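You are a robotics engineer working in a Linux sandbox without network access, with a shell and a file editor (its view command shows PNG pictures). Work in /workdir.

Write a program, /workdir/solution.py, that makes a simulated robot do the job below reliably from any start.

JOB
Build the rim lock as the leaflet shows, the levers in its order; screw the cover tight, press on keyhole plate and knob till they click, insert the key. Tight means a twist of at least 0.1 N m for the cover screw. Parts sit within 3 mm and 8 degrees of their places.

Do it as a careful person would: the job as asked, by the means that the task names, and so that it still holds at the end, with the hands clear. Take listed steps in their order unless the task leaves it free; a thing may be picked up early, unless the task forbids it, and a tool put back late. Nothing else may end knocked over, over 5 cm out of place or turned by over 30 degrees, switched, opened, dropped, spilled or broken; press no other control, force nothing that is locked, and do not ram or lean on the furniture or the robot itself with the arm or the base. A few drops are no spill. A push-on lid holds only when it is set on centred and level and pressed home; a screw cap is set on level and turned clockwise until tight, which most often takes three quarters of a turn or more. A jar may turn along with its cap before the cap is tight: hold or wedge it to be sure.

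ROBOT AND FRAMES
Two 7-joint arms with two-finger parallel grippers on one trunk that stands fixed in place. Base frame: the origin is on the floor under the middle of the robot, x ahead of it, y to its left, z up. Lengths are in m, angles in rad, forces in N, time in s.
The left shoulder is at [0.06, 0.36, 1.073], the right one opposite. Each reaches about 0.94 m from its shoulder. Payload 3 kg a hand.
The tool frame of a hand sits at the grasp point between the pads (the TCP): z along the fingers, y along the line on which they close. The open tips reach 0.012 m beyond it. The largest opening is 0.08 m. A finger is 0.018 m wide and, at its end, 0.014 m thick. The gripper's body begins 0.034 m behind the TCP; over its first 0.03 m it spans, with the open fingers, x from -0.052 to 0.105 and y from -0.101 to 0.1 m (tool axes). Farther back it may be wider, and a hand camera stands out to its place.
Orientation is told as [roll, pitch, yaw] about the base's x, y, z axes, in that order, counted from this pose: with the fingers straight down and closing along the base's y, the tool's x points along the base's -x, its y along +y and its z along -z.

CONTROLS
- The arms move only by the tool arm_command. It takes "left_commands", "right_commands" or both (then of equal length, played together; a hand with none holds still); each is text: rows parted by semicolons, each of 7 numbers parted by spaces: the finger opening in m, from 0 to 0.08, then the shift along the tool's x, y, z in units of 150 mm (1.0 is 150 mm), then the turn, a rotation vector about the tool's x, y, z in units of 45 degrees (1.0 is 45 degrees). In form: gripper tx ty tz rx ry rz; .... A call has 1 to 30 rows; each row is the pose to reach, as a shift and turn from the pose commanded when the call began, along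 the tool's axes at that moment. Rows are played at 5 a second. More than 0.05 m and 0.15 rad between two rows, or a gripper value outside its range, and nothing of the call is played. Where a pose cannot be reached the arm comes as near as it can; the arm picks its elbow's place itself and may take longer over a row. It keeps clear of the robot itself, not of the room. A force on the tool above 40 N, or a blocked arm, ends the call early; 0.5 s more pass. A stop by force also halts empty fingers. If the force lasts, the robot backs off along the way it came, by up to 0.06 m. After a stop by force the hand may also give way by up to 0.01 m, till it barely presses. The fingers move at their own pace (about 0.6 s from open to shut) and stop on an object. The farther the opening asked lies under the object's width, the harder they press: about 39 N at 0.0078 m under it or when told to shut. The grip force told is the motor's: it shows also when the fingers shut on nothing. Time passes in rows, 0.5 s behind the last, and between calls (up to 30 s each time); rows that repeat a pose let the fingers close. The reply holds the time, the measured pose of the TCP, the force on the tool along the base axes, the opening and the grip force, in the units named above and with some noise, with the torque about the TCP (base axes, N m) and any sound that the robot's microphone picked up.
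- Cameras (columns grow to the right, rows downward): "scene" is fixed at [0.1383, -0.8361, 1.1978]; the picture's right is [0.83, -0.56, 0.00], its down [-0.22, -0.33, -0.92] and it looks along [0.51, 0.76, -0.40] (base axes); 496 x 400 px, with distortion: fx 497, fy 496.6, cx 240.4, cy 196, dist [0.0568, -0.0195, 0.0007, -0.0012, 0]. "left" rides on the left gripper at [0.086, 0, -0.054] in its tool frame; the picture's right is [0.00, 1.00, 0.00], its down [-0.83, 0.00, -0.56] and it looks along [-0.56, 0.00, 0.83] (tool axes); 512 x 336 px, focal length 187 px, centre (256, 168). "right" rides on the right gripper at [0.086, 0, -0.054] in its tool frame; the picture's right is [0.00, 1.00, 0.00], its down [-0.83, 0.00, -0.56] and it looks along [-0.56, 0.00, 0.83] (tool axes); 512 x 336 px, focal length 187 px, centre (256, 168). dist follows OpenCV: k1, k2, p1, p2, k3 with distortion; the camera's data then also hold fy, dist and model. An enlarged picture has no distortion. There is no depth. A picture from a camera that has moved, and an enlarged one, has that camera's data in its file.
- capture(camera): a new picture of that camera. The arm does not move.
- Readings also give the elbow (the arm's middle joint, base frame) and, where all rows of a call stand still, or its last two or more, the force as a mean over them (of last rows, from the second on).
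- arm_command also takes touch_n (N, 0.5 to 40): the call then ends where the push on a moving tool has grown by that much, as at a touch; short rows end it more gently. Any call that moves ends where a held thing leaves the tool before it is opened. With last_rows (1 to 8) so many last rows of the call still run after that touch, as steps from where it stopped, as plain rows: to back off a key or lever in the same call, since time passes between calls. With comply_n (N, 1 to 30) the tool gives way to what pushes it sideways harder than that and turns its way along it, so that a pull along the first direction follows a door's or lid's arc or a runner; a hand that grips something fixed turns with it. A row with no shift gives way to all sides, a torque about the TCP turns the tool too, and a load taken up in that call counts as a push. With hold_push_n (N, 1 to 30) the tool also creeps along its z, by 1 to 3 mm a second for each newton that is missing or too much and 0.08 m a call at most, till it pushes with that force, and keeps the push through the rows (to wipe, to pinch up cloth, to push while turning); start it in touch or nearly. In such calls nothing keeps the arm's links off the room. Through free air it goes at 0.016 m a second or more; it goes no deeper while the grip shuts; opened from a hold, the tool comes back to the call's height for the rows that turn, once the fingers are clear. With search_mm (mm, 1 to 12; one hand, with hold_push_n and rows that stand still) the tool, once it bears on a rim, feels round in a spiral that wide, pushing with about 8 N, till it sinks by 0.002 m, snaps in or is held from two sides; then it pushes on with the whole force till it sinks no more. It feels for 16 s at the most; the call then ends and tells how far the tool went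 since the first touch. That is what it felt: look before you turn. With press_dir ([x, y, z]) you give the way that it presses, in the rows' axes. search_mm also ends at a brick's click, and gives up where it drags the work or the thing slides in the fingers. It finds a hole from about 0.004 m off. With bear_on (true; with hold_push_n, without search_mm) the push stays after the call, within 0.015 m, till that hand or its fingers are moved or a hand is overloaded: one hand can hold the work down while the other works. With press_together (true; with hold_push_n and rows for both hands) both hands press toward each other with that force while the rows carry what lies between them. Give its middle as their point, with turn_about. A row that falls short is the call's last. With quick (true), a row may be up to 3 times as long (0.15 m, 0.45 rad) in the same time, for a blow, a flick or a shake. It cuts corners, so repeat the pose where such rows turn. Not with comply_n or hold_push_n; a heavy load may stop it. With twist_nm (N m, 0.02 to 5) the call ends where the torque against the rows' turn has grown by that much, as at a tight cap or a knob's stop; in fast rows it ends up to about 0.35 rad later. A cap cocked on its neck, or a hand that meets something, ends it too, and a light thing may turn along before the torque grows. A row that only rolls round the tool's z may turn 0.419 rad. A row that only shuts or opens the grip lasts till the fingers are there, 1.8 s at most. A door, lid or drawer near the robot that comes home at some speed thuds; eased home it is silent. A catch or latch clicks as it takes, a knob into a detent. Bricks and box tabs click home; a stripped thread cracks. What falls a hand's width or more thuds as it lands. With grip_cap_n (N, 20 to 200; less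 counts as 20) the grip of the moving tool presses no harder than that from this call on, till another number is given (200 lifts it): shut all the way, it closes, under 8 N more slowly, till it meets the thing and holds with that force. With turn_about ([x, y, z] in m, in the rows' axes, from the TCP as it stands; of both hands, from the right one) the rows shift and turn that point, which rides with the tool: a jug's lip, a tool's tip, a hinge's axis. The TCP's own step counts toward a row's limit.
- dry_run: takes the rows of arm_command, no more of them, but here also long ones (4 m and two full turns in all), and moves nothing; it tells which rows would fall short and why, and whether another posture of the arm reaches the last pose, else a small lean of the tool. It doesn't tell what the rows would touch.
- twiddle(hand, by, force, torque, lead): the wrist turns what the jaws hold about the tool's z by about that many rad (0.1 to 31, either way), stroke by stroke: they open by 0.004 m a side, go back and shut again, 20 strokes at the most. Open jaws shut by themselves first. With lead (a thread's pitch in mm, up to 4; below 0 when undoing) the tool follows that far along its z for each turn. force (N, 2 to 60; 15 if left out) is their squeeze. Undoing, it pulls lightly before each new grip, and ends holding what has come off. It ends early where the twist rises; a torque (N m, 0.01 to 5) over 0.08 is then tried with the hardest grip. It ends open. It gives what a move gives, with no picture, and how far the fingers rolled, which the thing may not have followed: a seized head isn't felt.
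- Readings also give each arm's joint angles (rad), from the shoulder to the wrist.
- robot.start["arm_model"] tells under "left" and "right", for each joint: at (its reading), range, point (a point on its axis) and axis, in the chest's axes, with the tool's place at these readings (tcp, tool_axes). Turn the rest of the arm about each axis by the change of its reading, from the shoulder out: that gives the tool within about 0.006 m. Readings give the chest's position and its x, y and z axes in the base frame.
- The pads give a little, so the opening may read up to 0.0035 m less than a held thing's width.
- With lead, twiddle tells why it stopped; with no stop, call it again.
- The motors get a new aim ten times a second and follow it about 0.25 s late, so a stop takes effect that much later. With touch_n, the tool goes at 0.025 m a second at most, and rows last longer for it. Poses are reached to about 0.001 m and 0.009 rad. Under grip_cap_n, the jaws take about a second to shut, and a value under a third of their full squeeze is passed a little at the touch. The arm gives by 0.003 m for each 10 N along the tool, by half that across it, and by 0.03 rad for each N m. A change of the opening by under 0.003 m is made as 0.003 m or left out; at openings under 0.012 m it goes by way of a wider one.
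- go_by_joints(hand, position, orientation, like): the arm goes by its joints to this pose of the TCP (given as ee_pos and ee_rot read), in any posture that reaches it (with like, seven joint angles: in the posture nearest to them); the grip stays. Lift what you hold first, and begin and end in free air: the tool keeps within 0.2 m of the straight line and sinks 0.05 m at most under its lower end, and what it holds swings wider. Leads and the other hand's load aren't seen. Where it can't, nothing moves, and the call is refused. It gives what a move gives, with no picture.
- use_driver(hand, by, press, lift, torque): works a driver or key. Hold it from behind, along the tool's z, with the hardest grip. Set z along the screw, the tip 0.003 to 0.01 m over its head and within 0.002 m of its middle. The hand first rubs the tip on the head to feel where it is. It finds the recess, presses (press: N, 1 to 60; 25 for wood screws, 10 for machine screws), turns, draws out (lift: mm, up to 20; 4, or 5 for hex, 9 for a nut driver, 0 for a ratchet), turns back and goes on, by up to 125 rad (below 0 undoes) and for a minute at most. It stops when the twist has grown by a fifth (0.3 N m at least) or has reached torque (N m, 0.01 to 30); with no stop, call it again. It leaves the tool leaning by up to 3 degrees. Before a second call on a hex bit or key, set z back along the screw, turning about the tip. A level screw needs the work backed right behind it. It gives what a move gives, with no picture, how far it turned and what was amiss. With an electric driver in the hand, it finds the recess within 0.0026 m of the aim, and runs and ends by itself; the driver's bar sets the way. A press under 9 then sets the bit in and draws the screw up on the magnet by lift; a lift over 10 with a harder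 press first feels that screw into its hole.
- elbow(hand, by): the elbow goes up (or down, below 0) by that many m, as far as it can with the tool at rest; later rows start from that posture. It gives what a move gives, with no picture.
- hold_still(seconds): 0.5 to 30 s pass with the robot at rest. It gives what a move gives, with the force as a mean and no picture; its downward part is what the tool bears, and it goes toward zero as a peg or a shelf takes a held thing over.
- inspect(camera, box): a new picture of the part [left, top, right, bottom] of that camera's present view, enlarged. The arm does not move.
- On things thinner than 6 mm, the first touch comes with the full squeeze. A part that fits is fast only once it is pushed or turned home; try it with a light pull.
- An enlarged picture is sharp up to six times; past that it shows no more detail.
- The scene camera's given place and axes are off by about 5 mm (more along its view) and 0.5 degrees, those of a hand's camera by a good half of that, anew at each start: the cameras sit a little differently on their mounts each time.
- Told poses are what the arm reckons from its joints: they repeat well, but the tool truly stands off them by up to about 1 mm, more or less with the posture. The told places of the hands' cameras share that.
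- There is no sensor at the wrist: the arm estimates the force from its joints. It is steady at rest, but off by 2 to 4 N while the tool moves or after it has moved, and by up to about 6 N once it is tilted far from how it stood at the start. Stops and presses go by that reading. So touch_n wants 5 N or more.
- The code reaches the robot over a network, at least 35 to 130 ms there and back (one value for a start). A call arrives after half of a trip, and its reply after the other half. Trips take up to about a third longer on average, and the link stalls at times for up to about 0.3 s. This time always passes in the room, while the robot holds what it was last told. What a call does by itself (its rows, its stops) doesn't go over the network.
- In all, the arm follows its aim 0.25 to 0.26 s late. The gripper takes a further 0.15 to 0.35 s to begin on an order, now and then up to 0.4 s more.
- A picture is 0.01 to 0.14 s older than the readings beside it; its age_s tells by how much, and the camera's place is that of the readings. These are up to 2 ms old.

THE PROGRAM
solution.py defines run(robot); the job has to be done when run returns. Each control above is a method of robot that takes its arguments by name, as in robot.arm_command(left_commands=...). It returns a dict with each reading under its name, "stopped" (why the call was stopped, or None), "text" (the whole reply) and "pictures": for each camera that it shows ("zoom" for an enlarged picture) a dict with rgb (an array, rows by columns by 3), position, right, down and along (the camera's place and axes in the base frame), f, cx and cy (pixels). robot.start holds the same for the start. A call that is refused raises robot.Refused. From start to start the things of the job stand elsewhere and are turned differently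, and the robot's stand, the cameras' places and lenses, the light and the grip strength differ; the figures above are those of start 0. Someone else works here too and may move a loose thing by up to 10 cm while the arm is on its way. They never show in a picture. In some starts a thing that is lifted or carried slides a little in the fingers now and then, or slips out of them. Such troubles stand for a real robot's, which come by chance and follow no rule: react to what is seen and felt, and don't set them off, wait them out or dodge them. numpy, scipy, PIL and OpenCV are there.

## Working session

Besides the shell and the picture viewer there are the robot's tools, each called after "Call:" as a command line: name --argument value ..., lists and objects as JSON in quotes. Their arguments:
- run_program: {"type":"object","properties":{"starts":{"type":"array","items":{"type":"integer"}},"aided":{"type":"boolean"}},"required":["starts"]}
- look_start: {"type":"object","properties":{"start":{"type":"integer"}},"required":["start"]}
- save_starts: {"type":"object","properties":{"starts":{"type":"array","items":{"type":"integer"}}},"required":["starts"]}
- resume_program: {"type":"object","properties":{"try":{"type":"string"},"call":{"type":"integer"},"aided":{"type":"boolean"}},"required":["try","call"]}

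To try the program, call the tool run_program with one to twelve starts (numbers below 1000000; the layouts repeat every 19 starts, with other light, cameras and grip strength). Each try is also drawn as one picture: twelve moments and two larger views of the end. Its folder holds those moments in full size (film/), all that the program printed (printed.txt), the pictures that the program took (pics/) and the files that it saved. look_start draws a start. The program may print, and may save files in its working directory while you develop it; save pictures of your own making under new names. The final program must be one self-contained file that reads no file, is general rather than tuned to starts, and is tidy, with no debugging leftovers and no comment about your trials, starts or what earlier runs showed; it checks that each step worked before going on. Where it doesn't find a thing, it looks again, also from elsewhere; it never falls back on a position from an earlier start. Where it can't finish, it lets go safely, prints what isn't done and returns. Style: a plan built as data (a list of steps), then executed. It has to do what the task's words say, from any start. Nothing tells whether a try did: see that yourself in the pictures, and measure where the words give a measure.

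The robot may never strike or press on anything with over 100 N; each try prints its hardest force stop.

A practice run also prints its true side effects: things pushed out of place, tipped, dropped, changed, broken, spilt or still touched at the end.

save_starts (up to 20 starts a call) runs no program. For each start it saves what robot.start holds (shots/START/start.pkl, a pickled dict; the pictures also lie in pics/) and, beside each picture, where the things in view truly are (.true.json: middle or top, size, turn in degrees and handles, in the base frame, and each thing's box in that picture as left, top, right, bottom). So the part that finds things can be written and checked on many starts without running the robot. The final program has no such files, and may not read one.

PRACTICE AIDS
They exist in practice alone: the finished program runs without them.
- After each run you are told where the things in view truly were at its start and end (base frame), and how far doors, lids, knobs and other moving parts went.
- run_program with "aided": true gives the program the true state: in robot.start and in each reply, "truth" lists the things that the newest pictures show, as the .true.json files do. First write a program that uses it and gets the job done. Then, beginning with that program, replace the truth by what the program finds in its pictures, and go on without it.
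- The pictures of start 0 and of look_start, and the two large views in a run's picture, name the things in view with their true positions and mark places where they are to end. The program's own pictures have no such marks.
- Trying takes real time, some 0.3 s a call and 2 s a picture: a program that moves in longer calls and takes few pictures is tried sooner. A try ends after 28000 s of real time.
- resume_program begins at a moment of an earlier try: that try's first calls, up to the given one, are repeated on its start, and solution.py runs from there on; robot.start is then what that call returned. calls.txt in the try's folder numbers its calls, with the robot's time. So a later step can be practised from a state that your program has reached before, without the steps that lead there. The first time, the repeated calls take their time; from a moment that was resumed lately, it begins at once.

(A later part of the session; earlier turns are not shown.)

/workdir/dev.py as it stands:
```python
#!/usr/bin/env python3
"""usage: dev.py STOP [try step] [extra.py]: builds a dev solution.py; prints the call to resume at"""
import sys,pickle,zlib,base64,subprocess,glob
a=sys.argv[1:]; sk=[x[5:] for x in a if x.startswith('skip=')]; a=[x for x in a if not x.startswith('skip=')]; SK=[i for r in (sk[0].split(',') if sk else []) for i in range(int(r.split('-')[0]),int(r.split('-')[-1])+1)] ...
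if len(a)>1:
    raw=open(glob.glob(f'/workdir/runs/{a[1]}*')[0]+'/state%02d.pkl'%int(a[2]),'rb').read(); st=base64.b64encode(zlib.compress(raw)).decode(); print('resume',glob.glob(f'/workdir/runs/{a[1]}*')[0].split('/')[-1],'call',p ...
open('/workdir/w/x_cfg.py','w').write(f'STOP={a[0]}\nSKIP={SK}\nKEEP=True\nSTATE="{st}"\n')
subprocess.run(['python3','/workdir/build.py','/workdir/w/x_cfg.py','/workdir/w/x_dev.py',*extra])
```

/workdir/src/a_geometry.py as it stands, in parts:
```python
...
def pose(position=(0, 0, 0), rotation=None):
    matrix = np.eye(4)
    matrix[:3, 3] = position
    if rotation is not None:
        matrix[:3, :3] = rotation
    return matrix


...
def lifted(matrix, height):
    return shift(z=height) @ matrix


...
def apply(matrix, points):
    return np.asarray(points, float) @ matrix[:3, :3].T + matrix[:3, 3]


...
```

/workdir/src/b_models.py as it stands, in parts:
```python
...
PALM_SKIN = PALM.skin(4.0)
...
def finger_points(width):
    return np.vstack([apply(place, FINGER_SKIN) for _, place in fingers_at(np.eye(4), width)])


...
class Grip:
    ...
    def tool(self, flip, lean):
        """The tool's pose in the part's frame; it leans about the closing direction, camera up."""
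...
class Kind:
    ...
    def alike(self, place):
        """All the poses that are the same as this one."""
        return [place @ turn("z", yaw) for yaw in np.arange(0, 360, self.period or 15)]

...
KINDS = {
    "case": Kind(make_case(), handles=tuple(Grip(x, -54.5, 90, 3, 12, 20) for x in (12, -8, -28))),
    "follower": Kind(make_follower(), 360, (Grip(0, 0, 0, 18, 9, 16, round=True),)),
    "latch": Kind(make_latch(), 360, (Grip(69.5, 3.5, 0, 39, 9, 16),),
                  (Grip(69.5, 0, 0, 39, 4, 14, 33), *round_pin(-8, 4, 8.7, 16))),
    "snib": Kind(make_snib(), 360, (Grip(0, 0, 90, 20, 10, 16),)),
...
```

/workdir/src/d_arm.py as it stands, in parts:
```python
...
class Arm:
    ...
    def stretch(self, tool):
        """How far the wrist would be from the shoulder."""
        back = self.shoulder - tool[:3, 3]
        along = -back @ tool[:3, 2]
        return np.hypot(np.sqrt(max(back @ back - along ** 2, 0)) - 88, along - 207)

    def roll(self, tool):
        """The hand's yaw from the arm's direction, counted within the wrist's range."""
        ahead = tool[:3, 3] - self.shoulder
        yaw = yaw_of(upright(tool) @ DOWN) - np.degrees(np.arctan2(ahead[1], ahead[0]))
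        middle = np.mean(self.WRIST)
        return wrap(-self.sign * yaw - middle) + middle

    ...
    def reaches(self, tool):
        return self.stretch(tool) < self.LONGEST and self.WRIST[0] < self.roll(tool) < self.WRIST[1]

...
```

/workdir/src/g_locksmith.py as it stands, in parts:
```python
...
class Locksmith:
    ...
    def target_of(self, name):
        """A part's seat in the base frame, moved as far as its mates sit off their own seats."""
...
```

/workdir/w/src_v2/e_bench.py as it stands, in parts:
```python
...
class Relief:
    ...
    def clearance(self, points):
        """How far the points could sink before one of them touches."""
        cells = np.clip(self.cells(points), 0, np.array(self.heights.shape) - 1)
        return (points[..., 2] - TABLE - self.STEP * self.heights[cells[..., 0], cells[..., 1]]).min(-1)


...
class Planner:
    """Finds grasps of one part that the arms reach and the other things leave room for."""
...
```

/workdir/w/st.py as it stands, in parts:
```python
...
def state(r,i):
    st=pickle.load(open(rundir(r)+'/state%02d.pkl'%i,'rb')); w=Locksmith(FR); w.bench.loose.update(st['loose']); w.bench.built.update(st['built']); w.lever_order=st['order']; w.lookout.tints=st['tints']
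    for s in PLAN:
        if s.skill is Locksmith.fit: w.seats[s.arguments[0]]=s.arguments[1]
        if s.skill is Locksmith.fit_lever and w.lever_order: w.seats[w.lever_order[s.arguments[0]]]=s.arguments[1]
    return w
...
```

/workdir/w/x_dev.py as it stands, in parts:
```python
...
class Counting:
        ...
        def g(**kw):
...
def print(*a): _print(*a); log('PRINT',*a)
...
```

View /workdir/w/v.png

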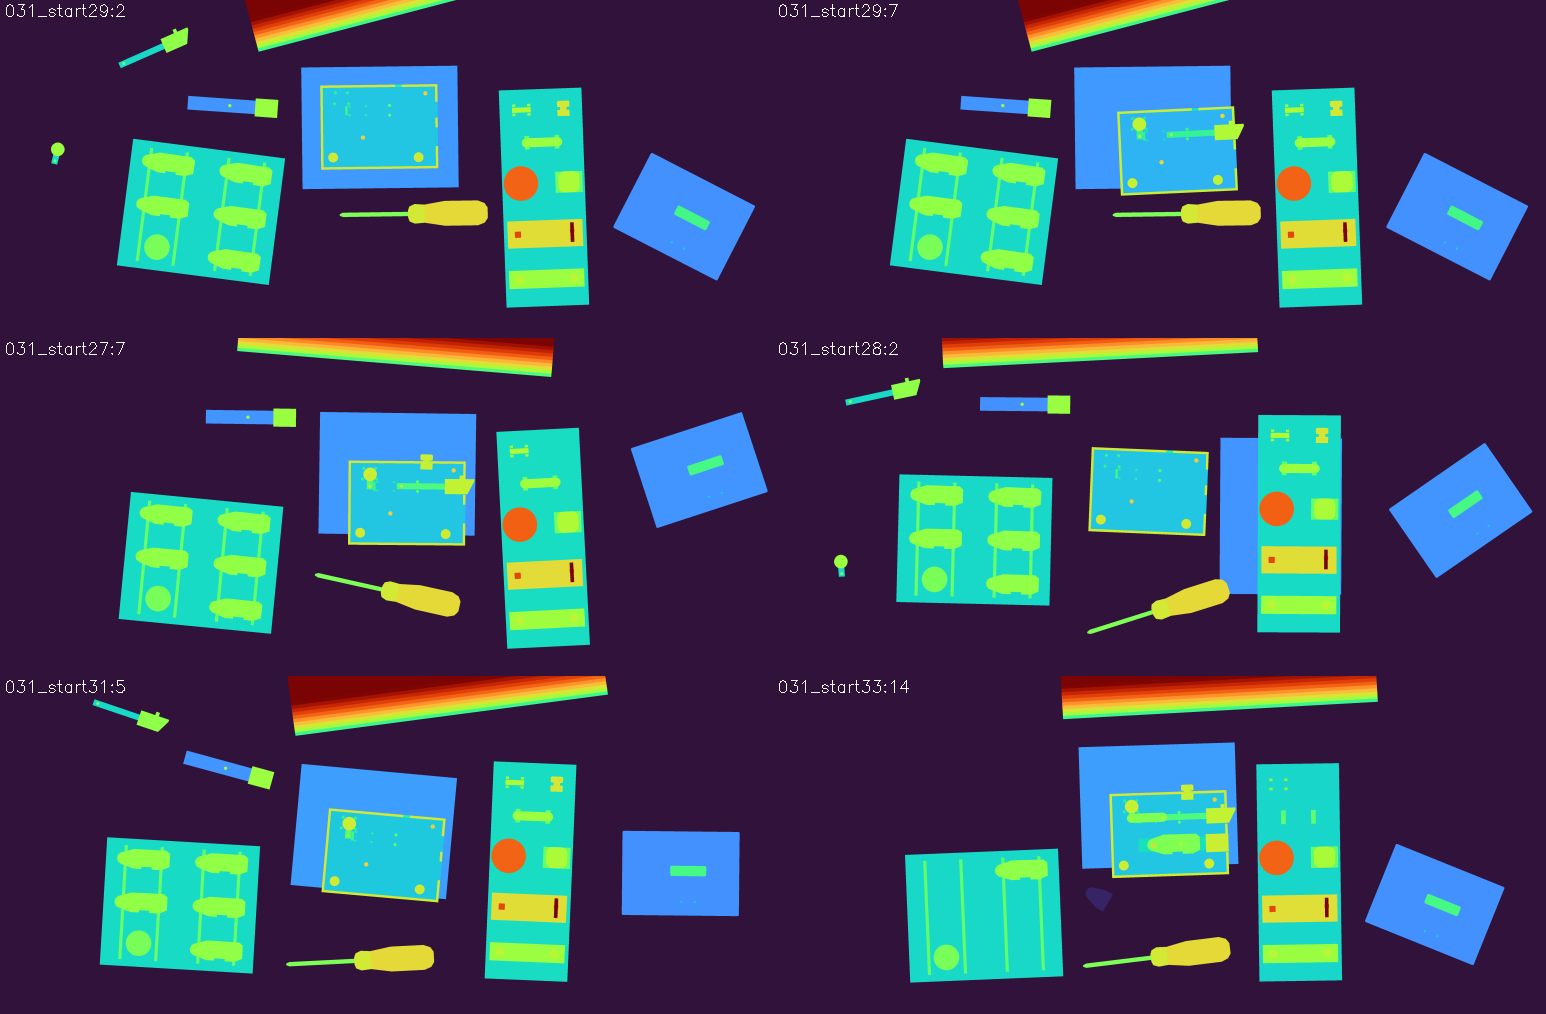

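```bash
cd /workdir; grep -E "STEP 1[34]|spot lever|check lever|PRINT|TRUE blue" runs/031_start33/log.txt | sed -n '/STEP 13/,/STEP 14/p' | awk '!/spot/{print;next}{for(i=1;i<NF;i++) if($i=="share"&&$(i+1)>0.4) print}' | sed -E 's/ d0=.*//' | head -24; grep -E "STEP [56]|spot latch|check latch|PRINT|TRUE bev" runs/031_start31/log.txt | sed -n '/STEP 5/,/STEP 6/p' | awk '!/spot/{print;next}{for(i=1;i<NF;i++) if($i=="share"&&$(i+1)>0.5) print}' | sed -E 's/ d0=.*//' | head -14; cd w; python3 - <<'E'
from st import *
w=state('031_start27',7); b=w.bench; pl=Planner(b,'spring'); R=w.right; g=KINDS['spring'].grips[0]
for flip in (0,):
  for lean in(-18,18):
    t=g.tool(flip,lean)
    for nm,pp in(('src',state('031_start27',2).bench.pose('spring')),('tgt',w.target_of('spring'))):
      for a in KINDS['spring'].alike(pp):
        T=a@t
        print(flip,lean,nm,R.reaches(T),round(R.stretch(T)),round(R.stretch(lifted(T,60))),round(R.roll(T)),[round(float(pl.reliefs[m].clearance(apply(T,finger_points(o)))),1) for m in(1.5,0) for o in(8,10.4,12,15)],round(float(pl.reliefs[3.0].clearance(apply(T,PALM_SKIN))),1))
E
```

```text
STEP 13 fit lever 4 real 1017 cpu 64 {'arm_command': 786, 'inspect': 132, 'capture': 7}
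  fit97 check lever p=[656.81 247.12 756.24] yaw -87.7 tilt 0.0 share 0.73 n 268
  fit98 check lever p=[656.82 247.57 756.96] yaw -87.7 tilt 0.4 share 0.75 n 278
    TRUE blue lever [661.  -9. 767.] -89.0 0
    TRUE blue lever [661. -10. 749.] -89.0 0
    TRUE blue lever [661.  -9. 741.] -89.0 0
  fit99 check lever p=[661.74  16.61 739.85] yaw -89.5 tilt 0.1 share 0.81 n 286
    TRUE blue lever [675.   2. 741.] -120.0 0
PRINT fit lever 4: the blue lever slipped out of the right hand
PRINT fit lever 4: no way to take the blue lever
  fit100 spot lever p=[689.39  25.55 737.8 ] yaw -120.7 tilt 0.6 share 0.85 n 657
  fit101 spot lever p=[689.39  25.55 737.79] yaw -120.7 tilt 0.7 share 0.85 n 658
PRINT fit lever 4: no way to take the blue lever
  fit110 spot lever p=[690.09  25.27 737.66] yaw -120.5 tilt 0.5 share 0.79 n 634
  fit111 spot lever p=[690.09  25.27 737.66] yaw -120.5 tilt 0.5 share 0.79 n 634
PRINT fit lever 4: no way to take the blue lever
  fit120 spot lever p=[689.65  25.21 737.55] yaw -120.7 tilt 0.5 share 0.84 n 674
  fit121 spot lever p=[689.65  25.21 737.54] yaw -120.7 tilt 0.5 share 0.84 n 675
  fit122 spot lever p=[689.65  25.21 737.55] yaw -120.7 tilt 0.5 share 0.84 n 675
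  fit123 spot lever p=[689.47  25.3  737.58] yaw -120.3 tilt 0.7 share 0.84 n 677
PRINT fit lever 4: no way to take the blue lever
  fit130 spot lever p=[690.24  25.21 737.15] yaw -120.6 tilt 0.3 share 0.81 n 646
  fit131 spot lever p=[690.24  25.21 737.15] yaw -120.6 tilt 0.3 share 0.81 n 646
  fit136 spot lever p=[ 788.67 -143.86  741.19] yaw -178.3 tilt 4.7 share 0.97 n 86
STEP 5 fit the latch real 239 cpu 21 {'arm_command': 146, 'inspect': 33, 'capture': 5}
  fit13 check latch p=[940.48 314.48 740.42] yaw -108.7 tilt 0.1 share 0.81 n 217
PRINT fit the latch: the fingers met something on their way to the latch
  fit14 spot latch p=[941.69 312.46 738.11] yaw -109.3 tilt 0.9 share 0.72 n 485
  fit15 spot latch p=[941.7  312.46 738.1 ] yaw -109.3 tilt 0.9 share 0.72 n 487
  fit16 spot latch p=[941.55 312.57 738.37] yaw -109.1 tilt 0.7 share 0.72 n 490
PRINT fit the latch: no way to take the latch
  fit24 spot latch p=[940.29 312.46 738.58] yaw -109.2 tilt 0.6 share 0.59 n 394
  fit25 spot latch p=[940.36 312.41 738.45] yaw -109.2 tilt 0.7 share 0.59 n 392
PRINT fit the latch: no way to take the latch
  fit34 spot latch p=[941.25 311.82 737.92] yaw -109.2 tilt 1.3 share 0.72 n 482
PRINT fit the latch: no way to take the latch
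  fit44 spot latch p=[940.55 312.13 738.34] yaw -109.2 tilt 0.7 share 0.56 n 373
  fit45 spot latch p=[940.81 312.   740.32] yaw -109.0 tilt 0.4 share 0.55 n 365
0 -18 src True 706 700 -96 [-0.5, -0.5, -0.5, -0.5, 0.3, 0.3, 0.3, 0.3] 5.5
0 -18 src True 694 687 84 [-3.7, -3.6, -3.7, -3.7, 1.2, 1.2, 1.2, 1.2] 8.0
0 -18 tgt False 727 721 -113 [-1.5, -1.5, -1.5, -1.5, 1.4, 1.4, 1.4, 1.4] 21.6
0 -18 tgt True 681 673 67 [-13.3, -13.1, -13.1, -13.1, 1.0, 1.0, 1.0, 1.0] 9.2
0 18 src True 694 687 -96 [-3.7, -3.6, -3.7, -3.7, 1.2, 1.2, 1.2, 1.2] 8.0
0 18 src True 706 700 84 [-0.5, -0.5, -0.5, -0.5, 0.3, 0.3, 0.3, 0.3] 5.5
0 18 tgt False 681 673 -113 [-13.3, -13.1, -13.1, -13.1, 1.0, 1.0, 1.0, 1.0] 21.1
0 18 tgt False 727 721 67 [-1.5, -1.5, -1.5, -1.5, 1.4, 1.4, 1.4, 1.4] 21.6
```

```bash
cd /workdir; wc -l src/*.py; cat src/a_geometry.py src/b_models.py
```

```text
  254 src/a_geometry.py
  307 src/b_models.py
  236 src/c_vision.py
  200 src/d_arm.py
  187 src/e_bench.py
  215 src/f_lookout.py
  458 src/g_locksmith.py
   55 src/h_plan.py
 1912 total
import re
from dataclasses import dataclass
from itertools import islice, permutations, product

import cv2
import numpy as np
from scipy.spatial import ConvexHull
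from scipy.spatial.transform import Rotation

# ----------------------------------------------------------------------------
# Poses (4 x 4 matrices; lengths in mm, angles in degrees unless named otherwise)
# ----------------------------------------------------------------------------


def pose(position=(0, 0, 0), rotation=None):
    matrix = np.eye(4)
    matrix[:3, 3] = position
    if rotation is not None:
        matrix[:3, :3] = rotation
    return matrix


def shift(x=0.0, y=0.0, z=0.0):
    return pose((x, y, z))


def turn(axis, degrees):
    return pose(rotation=Rotation.from_euler(axis, degrees, degrees=True).as_matrix())


def flat(x, y, z, yaw=0.0):
    return shift(x, y, z) @ turn("z", yaw)


def lifted(matrix, height):
    return shift(z=height) @ matrix


def inverse(matrix):
    return np.linalg.inv(matrix)


def apply(matrix, points):
    return np.asarray(points, float) @ matrix[:3, :3].T + matrix[:3, 3]


def from_vector(vector):
    """The pose of a shift (mm) and a rotation vector (rad)."""
    return pose(vector[:3], Rotation.from_rotvec(vector[3:]).as_matrix())


def to_vector(matrix):
    return np.r_[matrix[:3, 3], Rotation.from_matrix(matrix[:3, :3]).as_rotvec()]


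def yaw_of(matrix):
    return np.degrees(np.arctan2(matrix[1, 0], matrix[0, 0]))


def tilt_of(matrix):
    return np.degrees(np.arccos(np.clip(matrix[2, 2], -1, 1)))


def apart(first, second):
    """The level distance between the origins of two poses."""
    return np.linalg.norm((first - second)[:2, 3])


def wrap(degrees, period=360.0):
    return (degrees + period / 2) % period - period / 2


def upright(tool):
    """The tool's pose with its lean taken out, so that it points straight down."""
    axis = np.cross(tool[:3, 2], (0, 0, -1))
    angle = np.arccos(np.clip(-tool[2, 2], -1, 1))
    return pose(tool[:3, 3], Rotation.from_rotvec(angle * unit(axis)).as_matrix() @ tool[:3, :3])


def unit(vectors):
    return vectors / np.maximum(np.linalg.norm(vectors, axis=-1, keepdims=True), 1e-9)


# ----------------------------------------------------------------------------
# Shapes: unions of convex solids, with lines drawn on their faces
# ----------------------------------------------------------------------------


def at_height(outline, z):
    return np.c_[np.asarray(outline, float), np.full(len(outline), float(z))]


def rectangle(x0, x1, y0, y1):
    return np.array([(x0, y0), (x1, y0), (x1, y1), (x0, y1)], float)


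def arc(x, y, radius, start=0.0, end=360.0, count=24):
    angles = np.radians(np.linspace(start, end, count, endpoint=abs(end - start) < 360))
    return np.c_[x + radius * np.cos(angles), y + radius * np.sin(angles)]


def prism(outline, z0, z1):
    return np.vstack([at_height(outline, z0), at_height(outline, z1)])


def box(x0, x1, y0, y1, z0, z1):
    return prism(rectangle(x0, x1, y0, y1), z0, z1)


def lathe(x, y, profile, count=24):
    """An upright round solid from (radius, height) pairs."""
    return np.vstack([at_height(arc(x, y, radius, count=count), z) for radius, z in profile])


def rounded(x0, x1, y0, y1, radius, count=6):
    return np.vstack([arc(x1 - radius, y1 - radius, radius, 0, 90, count),
                      arc(x0 + radius, y1 - radius, radius, 90, 180, count),
                      arc(x0 + radius, y0 + radius, radius, 180, 270, count),
                      arc(x1 - radius, y0 + radius, radius, 270, 360, count)])


def soft_box(x0, x1, y0, y1, z0, z1, radius):
    """A box with all edges rounded."""
    rings = []
    for angle in np.radians([0, 30, 60, 90]):
        inset, rise = radius * (1 - np.cos(angle)), radius * np.sin(angle)
        outline = rounded(x0 + inset, x1 - inset, y0 + inset, y1 - inset, radius - inset, 4)
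        rings.append(prism(outline, z0 + radius - rise, z1 - radius + rise))
    return np.vstack(rings)


def loop(points, facing=(0.0, 0.0, 1.0)):
    """A closed line on a face: its points, and the way the face looks at each."""
    points = np.vstack([points, points[0]])
    return points, np.tile(facing, (len(points), 1))


def opening(outline, z0, z1):
    """The two rims of a hole through a plate."""
    return [loop(at_height(outline, z1)), loop(at_height(outline, z0), (0.0, 0.0, -1.0))]


class Shape:
    """Convex solids that show edges, lines on their faces, and solids that only hide."""

    CREASE = np.cos(np.radians(50))

    def __init__(self, solids=(), lines=(), blanks=(), spacing=1.0):
        self.makings, self.volumes = (solids, lines, blanks), [*solids, *blanks]
        self.planes, self.bounds = [], []
        edges, offset = [], 0
        for index, corners in enumerate(self.volumes):
            hull = ConvexHull(corners)
            self.planes.append(np.unique(hull.equations.round(5), axis=0))
            middle = (corners.min(0) + corners.max(0)) / 2
            self.bounds.append((middle, np.linalg.norm(corners - middle, axis=1).max()))
            if index < len(solids):
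                edges += self._hull_edges(hull, offset)
                offset += len(corners)
        for points, facing in lines:
            edges += [(offset + i, offset + i + 1, facing[i], facing[i], True)
                      for i in range(len(points) - 1)]
            offset += len(points)
        corners = np.vstack([*solids, *(points for points, _ in lines), *blanks])
        self.middle = (corners.min(0) + corners.max(0)) / 2
        self.radius = np.linalg.norm(corners - self.middle, axis=1).max()
        self.corners = corners[ConvexHull(corners).vertices]
        self._sample(corners, edges, spacing)

    @classmethod
    def joined(cls, placed, spacing=1.0):
        """One shape from several (shape, pose) pairs."""
        solids, lines, blanks = [], [], []
        for shape, place in placed:
            solids += [apply(place, solid) for solid in shape.makings[0]]
            lines += [(apply(place, points), facing @ place[:3, :3].T) for points, facing in shape.makings[1]]
            blanks += [apply(place, blank) for blank in shape.makings[2]]
        return cls(solids, lines, blanks, spacing)

    def _hull_edges(self, hull, offset):
        edges = []
        for face, (triangle, neighbours) in enumerate(zip(hull.simplices, hull.neighbors)):
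            for k, other in enumerate(neighbours):
                left, right = hull.equations[face, :3], hull.equations[other, :3]
                if face < other and left @ right < 0.9995:
                    edges.append((offset + triangle[k - 1], offset + triangle[k - 2],
                                  left, right, left @ right < self.CREASE))
        return edges

    def _sample(self, corners, edges, spacing):
        rows = []
        for a, b, left, right, crease in edges:
            length = np.linalg.norm(corners[a] - corners[b])
            count = int(np.clip(round(length / spacing), 1, 12 + length / (4 * spacing)))
            rows += [(a, b, (i + 0.5) / count, crease, *left, *right) for i in range(count)]
        rows = np.array(rows, float).reshape(-1, 10)
        first, second = (corners[rows[:, i].astype(int)] for i in (0, 1))
        points = first + rows[:, 2:3] * (second - first)
        real = ~self.contains(points, -0.08)
        for face, other in ((rows[:, 4:7], rows[:, 7:10]), (rows[:, 7:10], rows[:, 4:7])):
            beyond = points + 0.2 * unit(other - (other * face).sum(1, keepdims=True) * face)
            goes_on = self.contains(beyond - 0.03 * face) & ~self.contains(beyond + 0.03 * face)
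            real &= ~(goes_on & ((other * face).sum(1) < self.CREASE))
        rows = rows[real]
        self.points, self.tangents = points[real], unit(second - first)[real]
        self.crease, self.left, self.right = rows[:, 3] > 0, rows[:, 4:7], rows[:, 7:10]

    def contains(self, points, margin=0.0):
        inside = np.zeros(len(points), bool)
        for planes, (middle, radius) in zip(self.planes, self.bounds):
            near = np.flatnonzero(((points - middle) ** 2).sum(1) < (radius + 2 * abs(margin)) ** 2)
            if len(near):
                inside[near] |= (points[near] @ planes[:, :3].T + planes[:, 3]).max(1) < margin
        return inside

    def hides(self, points, eye, margin=-0.08):
        """Which of the points lie behind this shape, seen from the eye (all in its frame)."""
        hidden = np.zeros(len(points), bool)
        rays = eye - points
        lengths = np.maximum((rays ** 2).sum(1), 1e-9)

        def passes(middle, radius):
            nearest = np.clip(((middle - points) * rays).sum(1) / lengths, 0, 1)
            miss = points + nearest[:, None] * rays - middle
            return (miss ** 2).sum(1) < (radius + abs(margin)) ** 2

        if not passes(self.middle, self.radius).any():
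            return hidden
        for planes, bound in zip(self.planes, self.bounds):
            near = np.flatnonzero(passes(*bound) & ~hidden)
            if not len(near):
                continue
            height = points[near] @ planes[:, :3].T + planes[:, 3] - margin
            rate = rays[near] @ planes[:, :3].T
            rate[np.abs(rate) < 1e-9] = 1e-9
            crossing = -height / rate
            enter = np.where(rate < 0, crossing, 0).max(1, initial=0)
            leave = np.where(rate > 0, crossing, 1).min(1, initial=1)
            hidden[near] = enter < leave
        return hidden

    def seen_from(self, eye):
        """Indices of the edge points that show from the eye (in this shape's frame)."""
        sight = eye - self.points
        left, right = (sight * self.left).sum(1) > 0, (sight * self.right).sum(1) > 0
        shown = np.flatnonzero((left != right) | (self.crease & left))
        return shown[~self.hides(self.points[shown], eye)]

    def skin(self, spacing):
        """Points on the edges and just under the faces."""
        low, high = self.corners.min(0), self.corners.max(0)
        axes = [np.linspace(a, b, int((b - a) / spacing) + 2) for a, b in zip(low, high)]
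        points = np.stack(np.meshgrid(*axes), -1).reshape(-1, 3)
        return np.vstack([self.points, points[self.contains(points, 0.01) & ~self.contains(points, -0.9 * spacing)]])
from a_geometry import *

# ----------------------------------------------------------------------------
# The hand
# ----------------------------------------------------------------------------

DOWN = pose(rotation=np.diag([-1.0, 1.0, -1.0]))
MOUNT = shift(86.1, 0, -53.6) @ turn("y", -34.21) @ turn("z", 90)
TIP_REACH, TIP_HALF, TIP_RADIUS = 12.2, 8.8, 4.45


def make_finger():
    """A finger in the tool's axes; y counts outward from its pad, which has crossed grooves."""
    def slab(outline, y, side):
        return np.c_[side * outline[:, 0], np.full(len(outline), y), outline[:, 1]]

    def tip(x, z):
        corner = arc(TIP_HALF - TIP_RADIUS, TIP_REACH - TIP_RADIUS, TIP_RADIUS, 0, 90, 5)
        return np.vstack([[(x, z), (TIP_HALF, z)], corner, [(x, TIP_REACH)]])

    solids = []
    for side in (-1, 1):
        solids.append(np.vstack([slab(tip(2.16, 5.68), 0.06, side), slab(tip(0, 3.52), 1.6, side)]))
        solids.append(np.vstack([slab(rectangle(2.16, TIP_HALF, -5.33, 1.36), 0.06, side),
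                                 slab(rectangle(0, TIP_HALF, -5.33, 3.52), 1.6, side)]))
    for z, depths in ((-5.33, (1.6, 9.65)), (-5.82, (9.65, 14.45))):
        solids.append(np.vstack([slab(tip(0, z), y, side) for y in depths for side in (-1, 1)]))
    solids.append(np.vstack([at_height(rectangle(-9.06, 9.06, 8.16, 15.62), -5.82),
                             at_height(rectangle(-10.46, 10.46, 18.52, 26.4), -24)]))
    return Shape(solids)


def make_palm():
    """The gripper's body with the box on its back, the camera on its stalk, and the wrist."""
    def across(outline, half):
        return np.array([(x, y, z) for x, z in outline for y in (-half, half)], float)

    body = [box(-18, 18, -95, 95, -40, -34), box(-21, 21, -101, 101, -60, -40), box(-32, 32, -104, 104, -105, -90)]
    return Shape([np.vstack(body), box(-52, -20, -17, 17, -86, -44), lathe(0, 0, [(50, -150), (50, -100)]),
                  across([(92, -45), (73, -59), (92, -84), (111, -70)], 14),
                  across([(80, -62), (85, -75), (30, -105), (25, -92)], 8)], spacing=2.0)


FINGER = make_finger()
PALM = make_palm()
FINGER_SKIN = Shape([box(-TIP_HALF, TIP_HALF, 0, 14.45, -5.8, TIP_REACH), FINGER.volumes[-1]]).skin(1.6)
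PALM_SKIN = PALM.skin(4.0)


def fingers_at(tool, width):
    return [(FINGER, tool @ turn("z", side) @ shift(y=width / 2)) for side in (0, 180)]


def finger_points(width):
    return np.vstack([apply(place, FINGER_SKIN) for _, place in fingers_at(np.eye(4), width)])


# ----------------------------------------------------------------------------
# The lock's parts and what they lie on; each has its origin in its underside
# ----------------------------------------------------------------------------

TABLE = 740.0
FLOOR, RIM, LID = 3.0, 24.0, 27.0
PIVOT, HUB, KEYWAY = (-22, -14), (-50, 38), (10, -38)
SCREW_POSTS = ((52, -41), (-62, -40))


def pin(x, y, radius, z0, z1, taper=1.8):
    return lathe(x, y, [(radius, z0), (radius, z1 - taper), (radius - taper / 2.1, z1)], 16)


def keyhole(x, y):
    return np.vstack([arc(x, y, 3.55, -55, 235, 16), [(x - 2.05, y - 13), (x + 2.05, y - 13)]])


def make_case():
    walls = [(-78, -75, -56, 56), (-75, 75, -56, -53), (-75, 21.4, 53, 56), (30.6, 75, 53, 56),
             (75, 78, -56, -26.6), (75, 78, -1.4, 11.4), (75, 78, 32.6, 56)]
    solids = [box(-78, 78, -56, 56, 0, FLOOR), box(21.4, 30.6, 53, 56, FLOOR, 8),
              box(-45, -42, 16, 28, FLOOR, 10)]
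    solids += [box(*wall, FLOOR, RIM) for wall in walls]
    solids += [pin(*at, 2.8, FLOOR, 30, 2.0) for at in (PIVOT, (62, 44))]
    solids += [pin(14, y, 2, FLOOR, 12) for y in (15.5, 28.5)]
    solids += [pin(*arc(*HUB, 11.4, angle, angle, 1)[0], 2, FLOOR, 9) for angle in (45, 135, 215, 325)]
    solids += [lathe(*at, [(6.5, FLOOR), (6.5, RIM)]) for at in SCREW_POSTS]
    solids += [box(x - 1.4, x + 1.4, y - 1.2, y + 1.2, FLOOR, 8)
               for x in (-39.5, -17.5) for y in (16.25, 27.75)]
    holes = [(arc(*at, 2.5), RIM) for at in SCREW_POSTS] + [(arc(*KEYWAY, 3.5), FLOOR)]
    return Shape(solids, [loop(at_height(*hole)) for hole in holes], spacing=1.5)


def make_follower():
    return Shape([lathe(0, 0, [(9, 0), (9, 20)]), box(-4, 4, -20, -7, 0, 8), pin(0, -16, 2, 8, 17)],
                 opening(rectangle(-4.3, 4.3, -4.3, 4.3), 0, 20))


def make_latch():
    head = [(50, -10), (80, -10), (89, 7), (89, 10), (50, 10)]
    return Shape([box(-14, 50, -4, 4, 0, 8), prism(head, 0, 19), box(69.6, 74.4, 10, 14.8, 0, 19),
                  pin(-8, 0, 2, 8, 17)])


def make_snib():
    return Shape([box(-8, 8, -10, -2, 0, 19.8), box(-4.2, 4.2, -2, 2, 6, 19.8),
                  soft_box(-8.2, 8.2, 2, 10, 0, 20, 1.8)])


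def make_spring():
    """A coil along x. Only its two end turns are drawn, since all the others look alike."""
    def wire(first, flank):
        turns = np.linspace(first, first + 1, 25)
        along = np.interp(turns, (0, 0.75, 9.25, 10), (-13, -12.3, 12.3, 13)) + flank
        outward = np.c_[0 * turns, np.sin(2 * np.pi * turns), -np.cos(2 * np.pi * turns)]
        return np.outer(along, (1, 0, 0)) + 3.8 * outward + (0, 0, 4), outward

    core = apply(shift(z=4) @ turn("y", 90), lathe(0, 0, [(3.3, -12.3), (3.3, 12.3)], 12))
    return Shape(lines=[wire(first, flank) for first in (0, 9) for flank in (-0.42, 0.42)], blanks=[core])


def make_bolt():
    return Shape([box(-42, 48, -9, 9, 0, 3), box(48, 78, -12, 12, 0, 20), pin(14, 0, 2.15, 3, 20)],
                 opening(rectangle(-38, -18.9, -3.1, 3.1), 0, 3))


def make_link():
    return Shape([prism(np.vstack([arc(21, 0, 6, -90, 90, 9), arc(-21, 0, 6, 90, 270, 9)]), 0, 4)],
                 opening(arc(21, 0, 2.5, count=16), 0, 4) + opening(arc(-21, 0, 2.5, count=16), 0, 4))


def make_lever():
    heel = np.vstack([arc(0, 0, 8, 108, 252, 9), [(14, -13), (25, -13), (25, 13), (14, 13)]])
    toe = [(39, -13), (52, -13), (62, -8.5), (62, 9), (57, 13), (39, 13)]
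    holes = (arc(0, 0, 3.1, count=16), rectangle(33.3, 38.7, -3.1, 3.1), rectangle(47.1, 53, -3.1, 3.1))
    return Shape([prism(heel, 0, 3), box(25, 39, -10, 13, 0, 3), prism(toe, 0, 3)],
                 [rim for hole in holes for rim in opening(hole, 0, 3)]
                 + [loop(at_height([(6, -9.7), (6, 9.7)], 3)), loop(at_height([(25, -13), (25, 13)], 3))])


def make_cover():
    holes = [arc(*at, 3.3) for at in (PIVOT, (62, 44), *SCREW_POSTS)] + [arc(*HUB, 6.55), keyhole(*KEYWAY)]
    return Shape([prism(rounded(-78, 78, -56, 56, 1.5, 3), 0, 3), soft_box(-14, 34, -3.4, 10.1, 1, 13.4, 2)]
                 + [pin(KEYWAY[0] + x, KEYWAY[1], 1.5, 3, 6.5, 1.2) for x in (-9, 9)],
                 [rim for hole in holes for rim in opening(hole, 0, 3)], spacing=1.5)


def make_screw():
    return Shape([lathe(0, 0, [(2.3, 0), (2.95, 0.7), (2.95, 11)]), lathe(0, 0, [(5.5, 11), (5.5, 13.7), (4.5, 15)])],
                 [loop(at_height(arc(0, 0, 3.1), 15))], spacing=0.7)


def make_plate():
    holes = (keyhole(0, 0), arc(-9, 0, 1.95, count=12), arc(9, 0, 1.95, count=12))
    return Shape([prism(rounded(-14, 14, -17, 11, 8), 0, 6)],
                 [rim for hole in holes for rim in opening(hole, 0, 6)])


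def make_rose():
    return Shape([lathe(0, 0, [(17, 0), (17, 6.2), (14.5, 8.2), (10, 9)], 32)], opening(arc(0, 0, 6.15), 0, 9))


def make_key():
    def standing(outline, x):
        return np.c_[np.full(len(outline), x), outline]

    bow = np.vstack([standing(arc(0, 63, 13), x) for x in (-2.25, 2.25)])
    return Shape([lathe(0, 0, [(2.85, 0), (2.85, 52)], 16), bow, box(-1.5, 1.5, -11.7, -2, 5, 19.8)],
                 [loop(standing(arc(0, 64, 7), 2.25 * side), (side, 0.0, 0.0)) for side in (-1, 1)])


def make_knob():
    angles = np.radians([-70, -55, -40, -27, -13, 0, 13, 27, 40, 55, 70, 85])
    radii = 23 * np.cos(angles) ** np.where(angles > 0, 0.8, 0.93)
    heights = 29.65 + np.where(angles > 0, 14.3, 13.5) * np.sin(angles)
    return Shape([lathe(0, 0, [(9.45, 0), (9.45, 18)]), lathe(0, 0, zip(radii, heights), 32)], spacing=1.5)


def make_rack():
    solids = [box(-55, 55, -218.5, 71, 0, 8), box(-50, 50, -140, -104, 8, 30), box(-50, 50, -194, -170, 8, 20)]
    cradle = [box(x - 28, x - 24, y + 42.4, y + 45.6, 8, 20) for x in (-10, 10) for y in (-6.1, 6.1)]
    props = [box(-23, -17, -9, 9, 8, 15.5), box(17, 23, -9, 9, 8, 15.5), box(16, 52, -68, -40, 8, 15.5),
             box(-34, -26, -58, -50, 8, 20)]
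    return Shape(solids, blanks=cradle + props, spacing=2.0)


def make_tray():
    rails = [box(x - 2, x + 2, -76, 76, 8, 15.5) for x in (-76, -28, 28, 76)]
    return Shape([box(-102, 102, -85, 85, 0, 8)], blanks=rails, spacing=2.0)


def make_screwdriver():
    def round_bar(profile):
        return apply(shift(-90, 0, 14.5) @ turn("y", 90), lathe(0, 0, profile, 16))

    return Shape([round_bar([(7, 1), (13, 5), (16.5, 14), (16.5, 58), (12, 85)]),
                  round_bar([(12, 85), (13, 98), (10, 105), (5, 107)]),
                  round_bar([(2.8, 107), (2.8, 194), (1, 198)])], spacing=2.0)


LEANING = turn("y", 30) @ turn("z", -90) @ turn("x", 90)
LEVER_ICONS = ((120, 257, 0), (187, 257, 0), (-147.7, 169.3, 0), (-80.7, 169.3, 0), (-13.7, 169.3, 0))


def make_leaflet():
    """The sheet as it leans; LEANING maps its face (x to the right, y upward) to its foot."""
    strips = [apply(LEANING, box(-210, 210, y, y + 9, -4, -0.2)) for y in range(-4, 297, 9)]
    frames = [rectangle(-210, 210, -4.5, 297), rectangle(-201, 201, 3.7, 265.7), rectangle(-201, 201, 90.5, 178.5),
              rectangle(-134, 134, 90.5, 265.7), rectangle(-67, 67, 3.7, 265.7)]
    lines = [loop(apply(LEANING, at_height(frame, 0)), LEANING[:3, 2]) for frame in frames]
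    return Shape(lines=lines, blanks=strips, spacing=3.0)


@dataclass
class Grip:
    """Where the pads go, in the part's frame.

    They close along the direction `across` (degrees), reach down to the height `tips` and are
    centred on (x, y) at the height `level`. The hand may lean by `least` to `most` degrees.
    On a thin part they `sink` so much deeper, unless they meet what it lies on.
    """
    x: float
    y: float
    across: float
    width: float
    tips: float
    level: float
    most: int = 21
    least: int = 0
    round: bool = False
    sink: float = 0.0

    def leans(self):
        return [lean for lean in range(-self.most, self.most + 1, 3) if abs(lean) >= self.least]

    def tool(self, flip, lean):
        """The tool's pose in the part's frame; it leans about the closing direction, camera up."""
        angle, depth = np.radians(max(abs(lean), 1e-6)), self.level - self.tips
        chord = min(2 * TIP_HALF / np.cos(angle), 2 * depth / np.sin(2 * angle))
        side = 1 if lean >= 0 else -1
        corner = side * (chord / 2 - depth * np.tan(angle))
        return (flat(self.x, self.y, self.tips, self.across - 90 + flip) @ DOWN
                @ shift(x=-corner) @ turn("y", lean) @ shift(side * TIP_HALF, 0, -TIP_REACH))


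@dataclass
class Kind:
    """A kind of thing, carried by its `grips` and slid by its `handles`.

    It looks alike every `period` degrees of yaw (0: at any yaw).
    """
    shape: Shape
    period: float = 360.0
    grips: tuple = ()
    handles: tuple = ()
    shows_yaw: bool = True

    def height(self):
        return self.shape.corners[:, 2].max()

    def alike(self, place):
        """All the poses that are the same as this one."""
        return [place @ turn("z", yaw) for yaw in np.arange(0, 360, self.period or 15)]

    def nearest(self, place, other):
        """Of the poses that are the same as this one, the one that is turned most like the other."""
        angle = yaw_of(inverse(place) @ other)
        return place @ turn("z", self.period * round(angle / self.period) if self.period else angle)


def round_pin(x, width, tips, level):
    return tuple(Grip(x, 0, across, width, tips, level, 33, round=True) for across in range(0, 180, 15))


LEVER_COLOURS = ("red", "yellow", "green", "blue", "white")
LEVER = Kind(make_lever(), 360, (Grip(20, 0, 90, 26, 0.6, 3, 6, sink=1.8),))
SCREW = Kind(make_screw(), 0, (Grip(0, 0, 0, 11, 11.4, 14, 9, round=True, sink=1.5),), shows_yaw=False)
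KINDS = {
    "case": Kind(make_case(), handles=tuple(Grip(x, -54.5, 90, 3, 12, 20) for x in (12, -8, -28))),
    "follower": Kind(make_follower(), 360, (Grip(0, 0, 0, 18, 9, 16, round=True),)),
    "latch": Kind(make_latch(), 360, (Grip(69.5, 3.5, 0, 39, 9, 16),),
                  (Grip(69.5, 0, 0, 39, 4, 14, 33), *round_pin(-8, 4, 8.7, 16))),
    "snib": Kind(make_snib(), 360, (Grip(0, 0, 90, 20, 10, 16),)),
    "spring": Kind(make_spring(), 180, (Grip(0, 0, 90, 8, 1.5, 5.3, 18, 18),)),
    "bolt": Kind(make_bolt(), 360, (Grip(63, 0, 0, 30, 6, 15),), round_pin(14, 4.3, 4.5, 15)),
    "link": Kind(make_link(), 180, (Grip(0, 0, 90, 12, -1.5, 3, 9), Grip(0, 0, 90, 12, 0.6, 4, 9, sink=1.5))),
    **{f"{colour} lever": LEVER for colour in LEVER_COLOURS},
    "cover": Kind(make_cover(), 360, (Grip(0, 3.35, 90, 13.5, 4, 10), Grip(10, 3.35, 0, 48, 4, 10))),
    "first screw": SCREW,
    "second screw": SCREW,
    "spindle": Kind(Shape([soft_box(-4, 4, -4, 4, 0, 50, 0.6)]), 90, (Grip(0, 0, 0, 8, 36, 43),)),
    "keyhole plate": Kind(make_plate(), 360, (Grip(0, 0, 0, 28, 1.2, 5, 12), Grip(0, -3, 90, 28, 1.2, 5, 12))),
    "rose": Kind(make_rose(), 0, (Grip(0, 0, 0, 34, 0.8, 5, 12, round=True),), shows_yaw=False),
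    "key": Kind(make_key(), 360, (Grip(0, 0, 0, 4.5, 54, 63),)),
    "knob": Kind(make_knob(), 90, (Grip(0, 0, 0, 46, 21.3, 30, round=True),), shows_yaw=False),
    "rack": Kind(make_rack(), handles=(Grip(0, -182, 90, 24, 11, 17),)),
    "tray": Kind(make_tray(), 180),
    "mat": Kind(Shape([box(-104, 104, -81, 81, 0, 3)], spacing=2.0), 180),
    "screwdriver": Kind(make_screwdriver()),
    "leaflet": Kind(make_leaflet()),
}
CLOSED_CASE = Kind(Shape.joined([(KINDS["case"].shape, shift()), (KINDS["cover"].shape, shift(z=RIM))], 2.0))

RACK_PLACES = {
    "knob": flat(-30, -54, 8), "link": flat(0, 0, 16), "keyhole plate": flat(34, -50.8, 16),
    "snib": flat(30, 44.2, 8), "spring": flat(-26, 44, 15), "spindle": flat(-36.4, -122, 8),
    "key": flat(36, -117.8, 8) @ turn("x", 3),
    "first screw": flat(36, -182, 9), "second screw": flat(-36, -182, 9),
}
```

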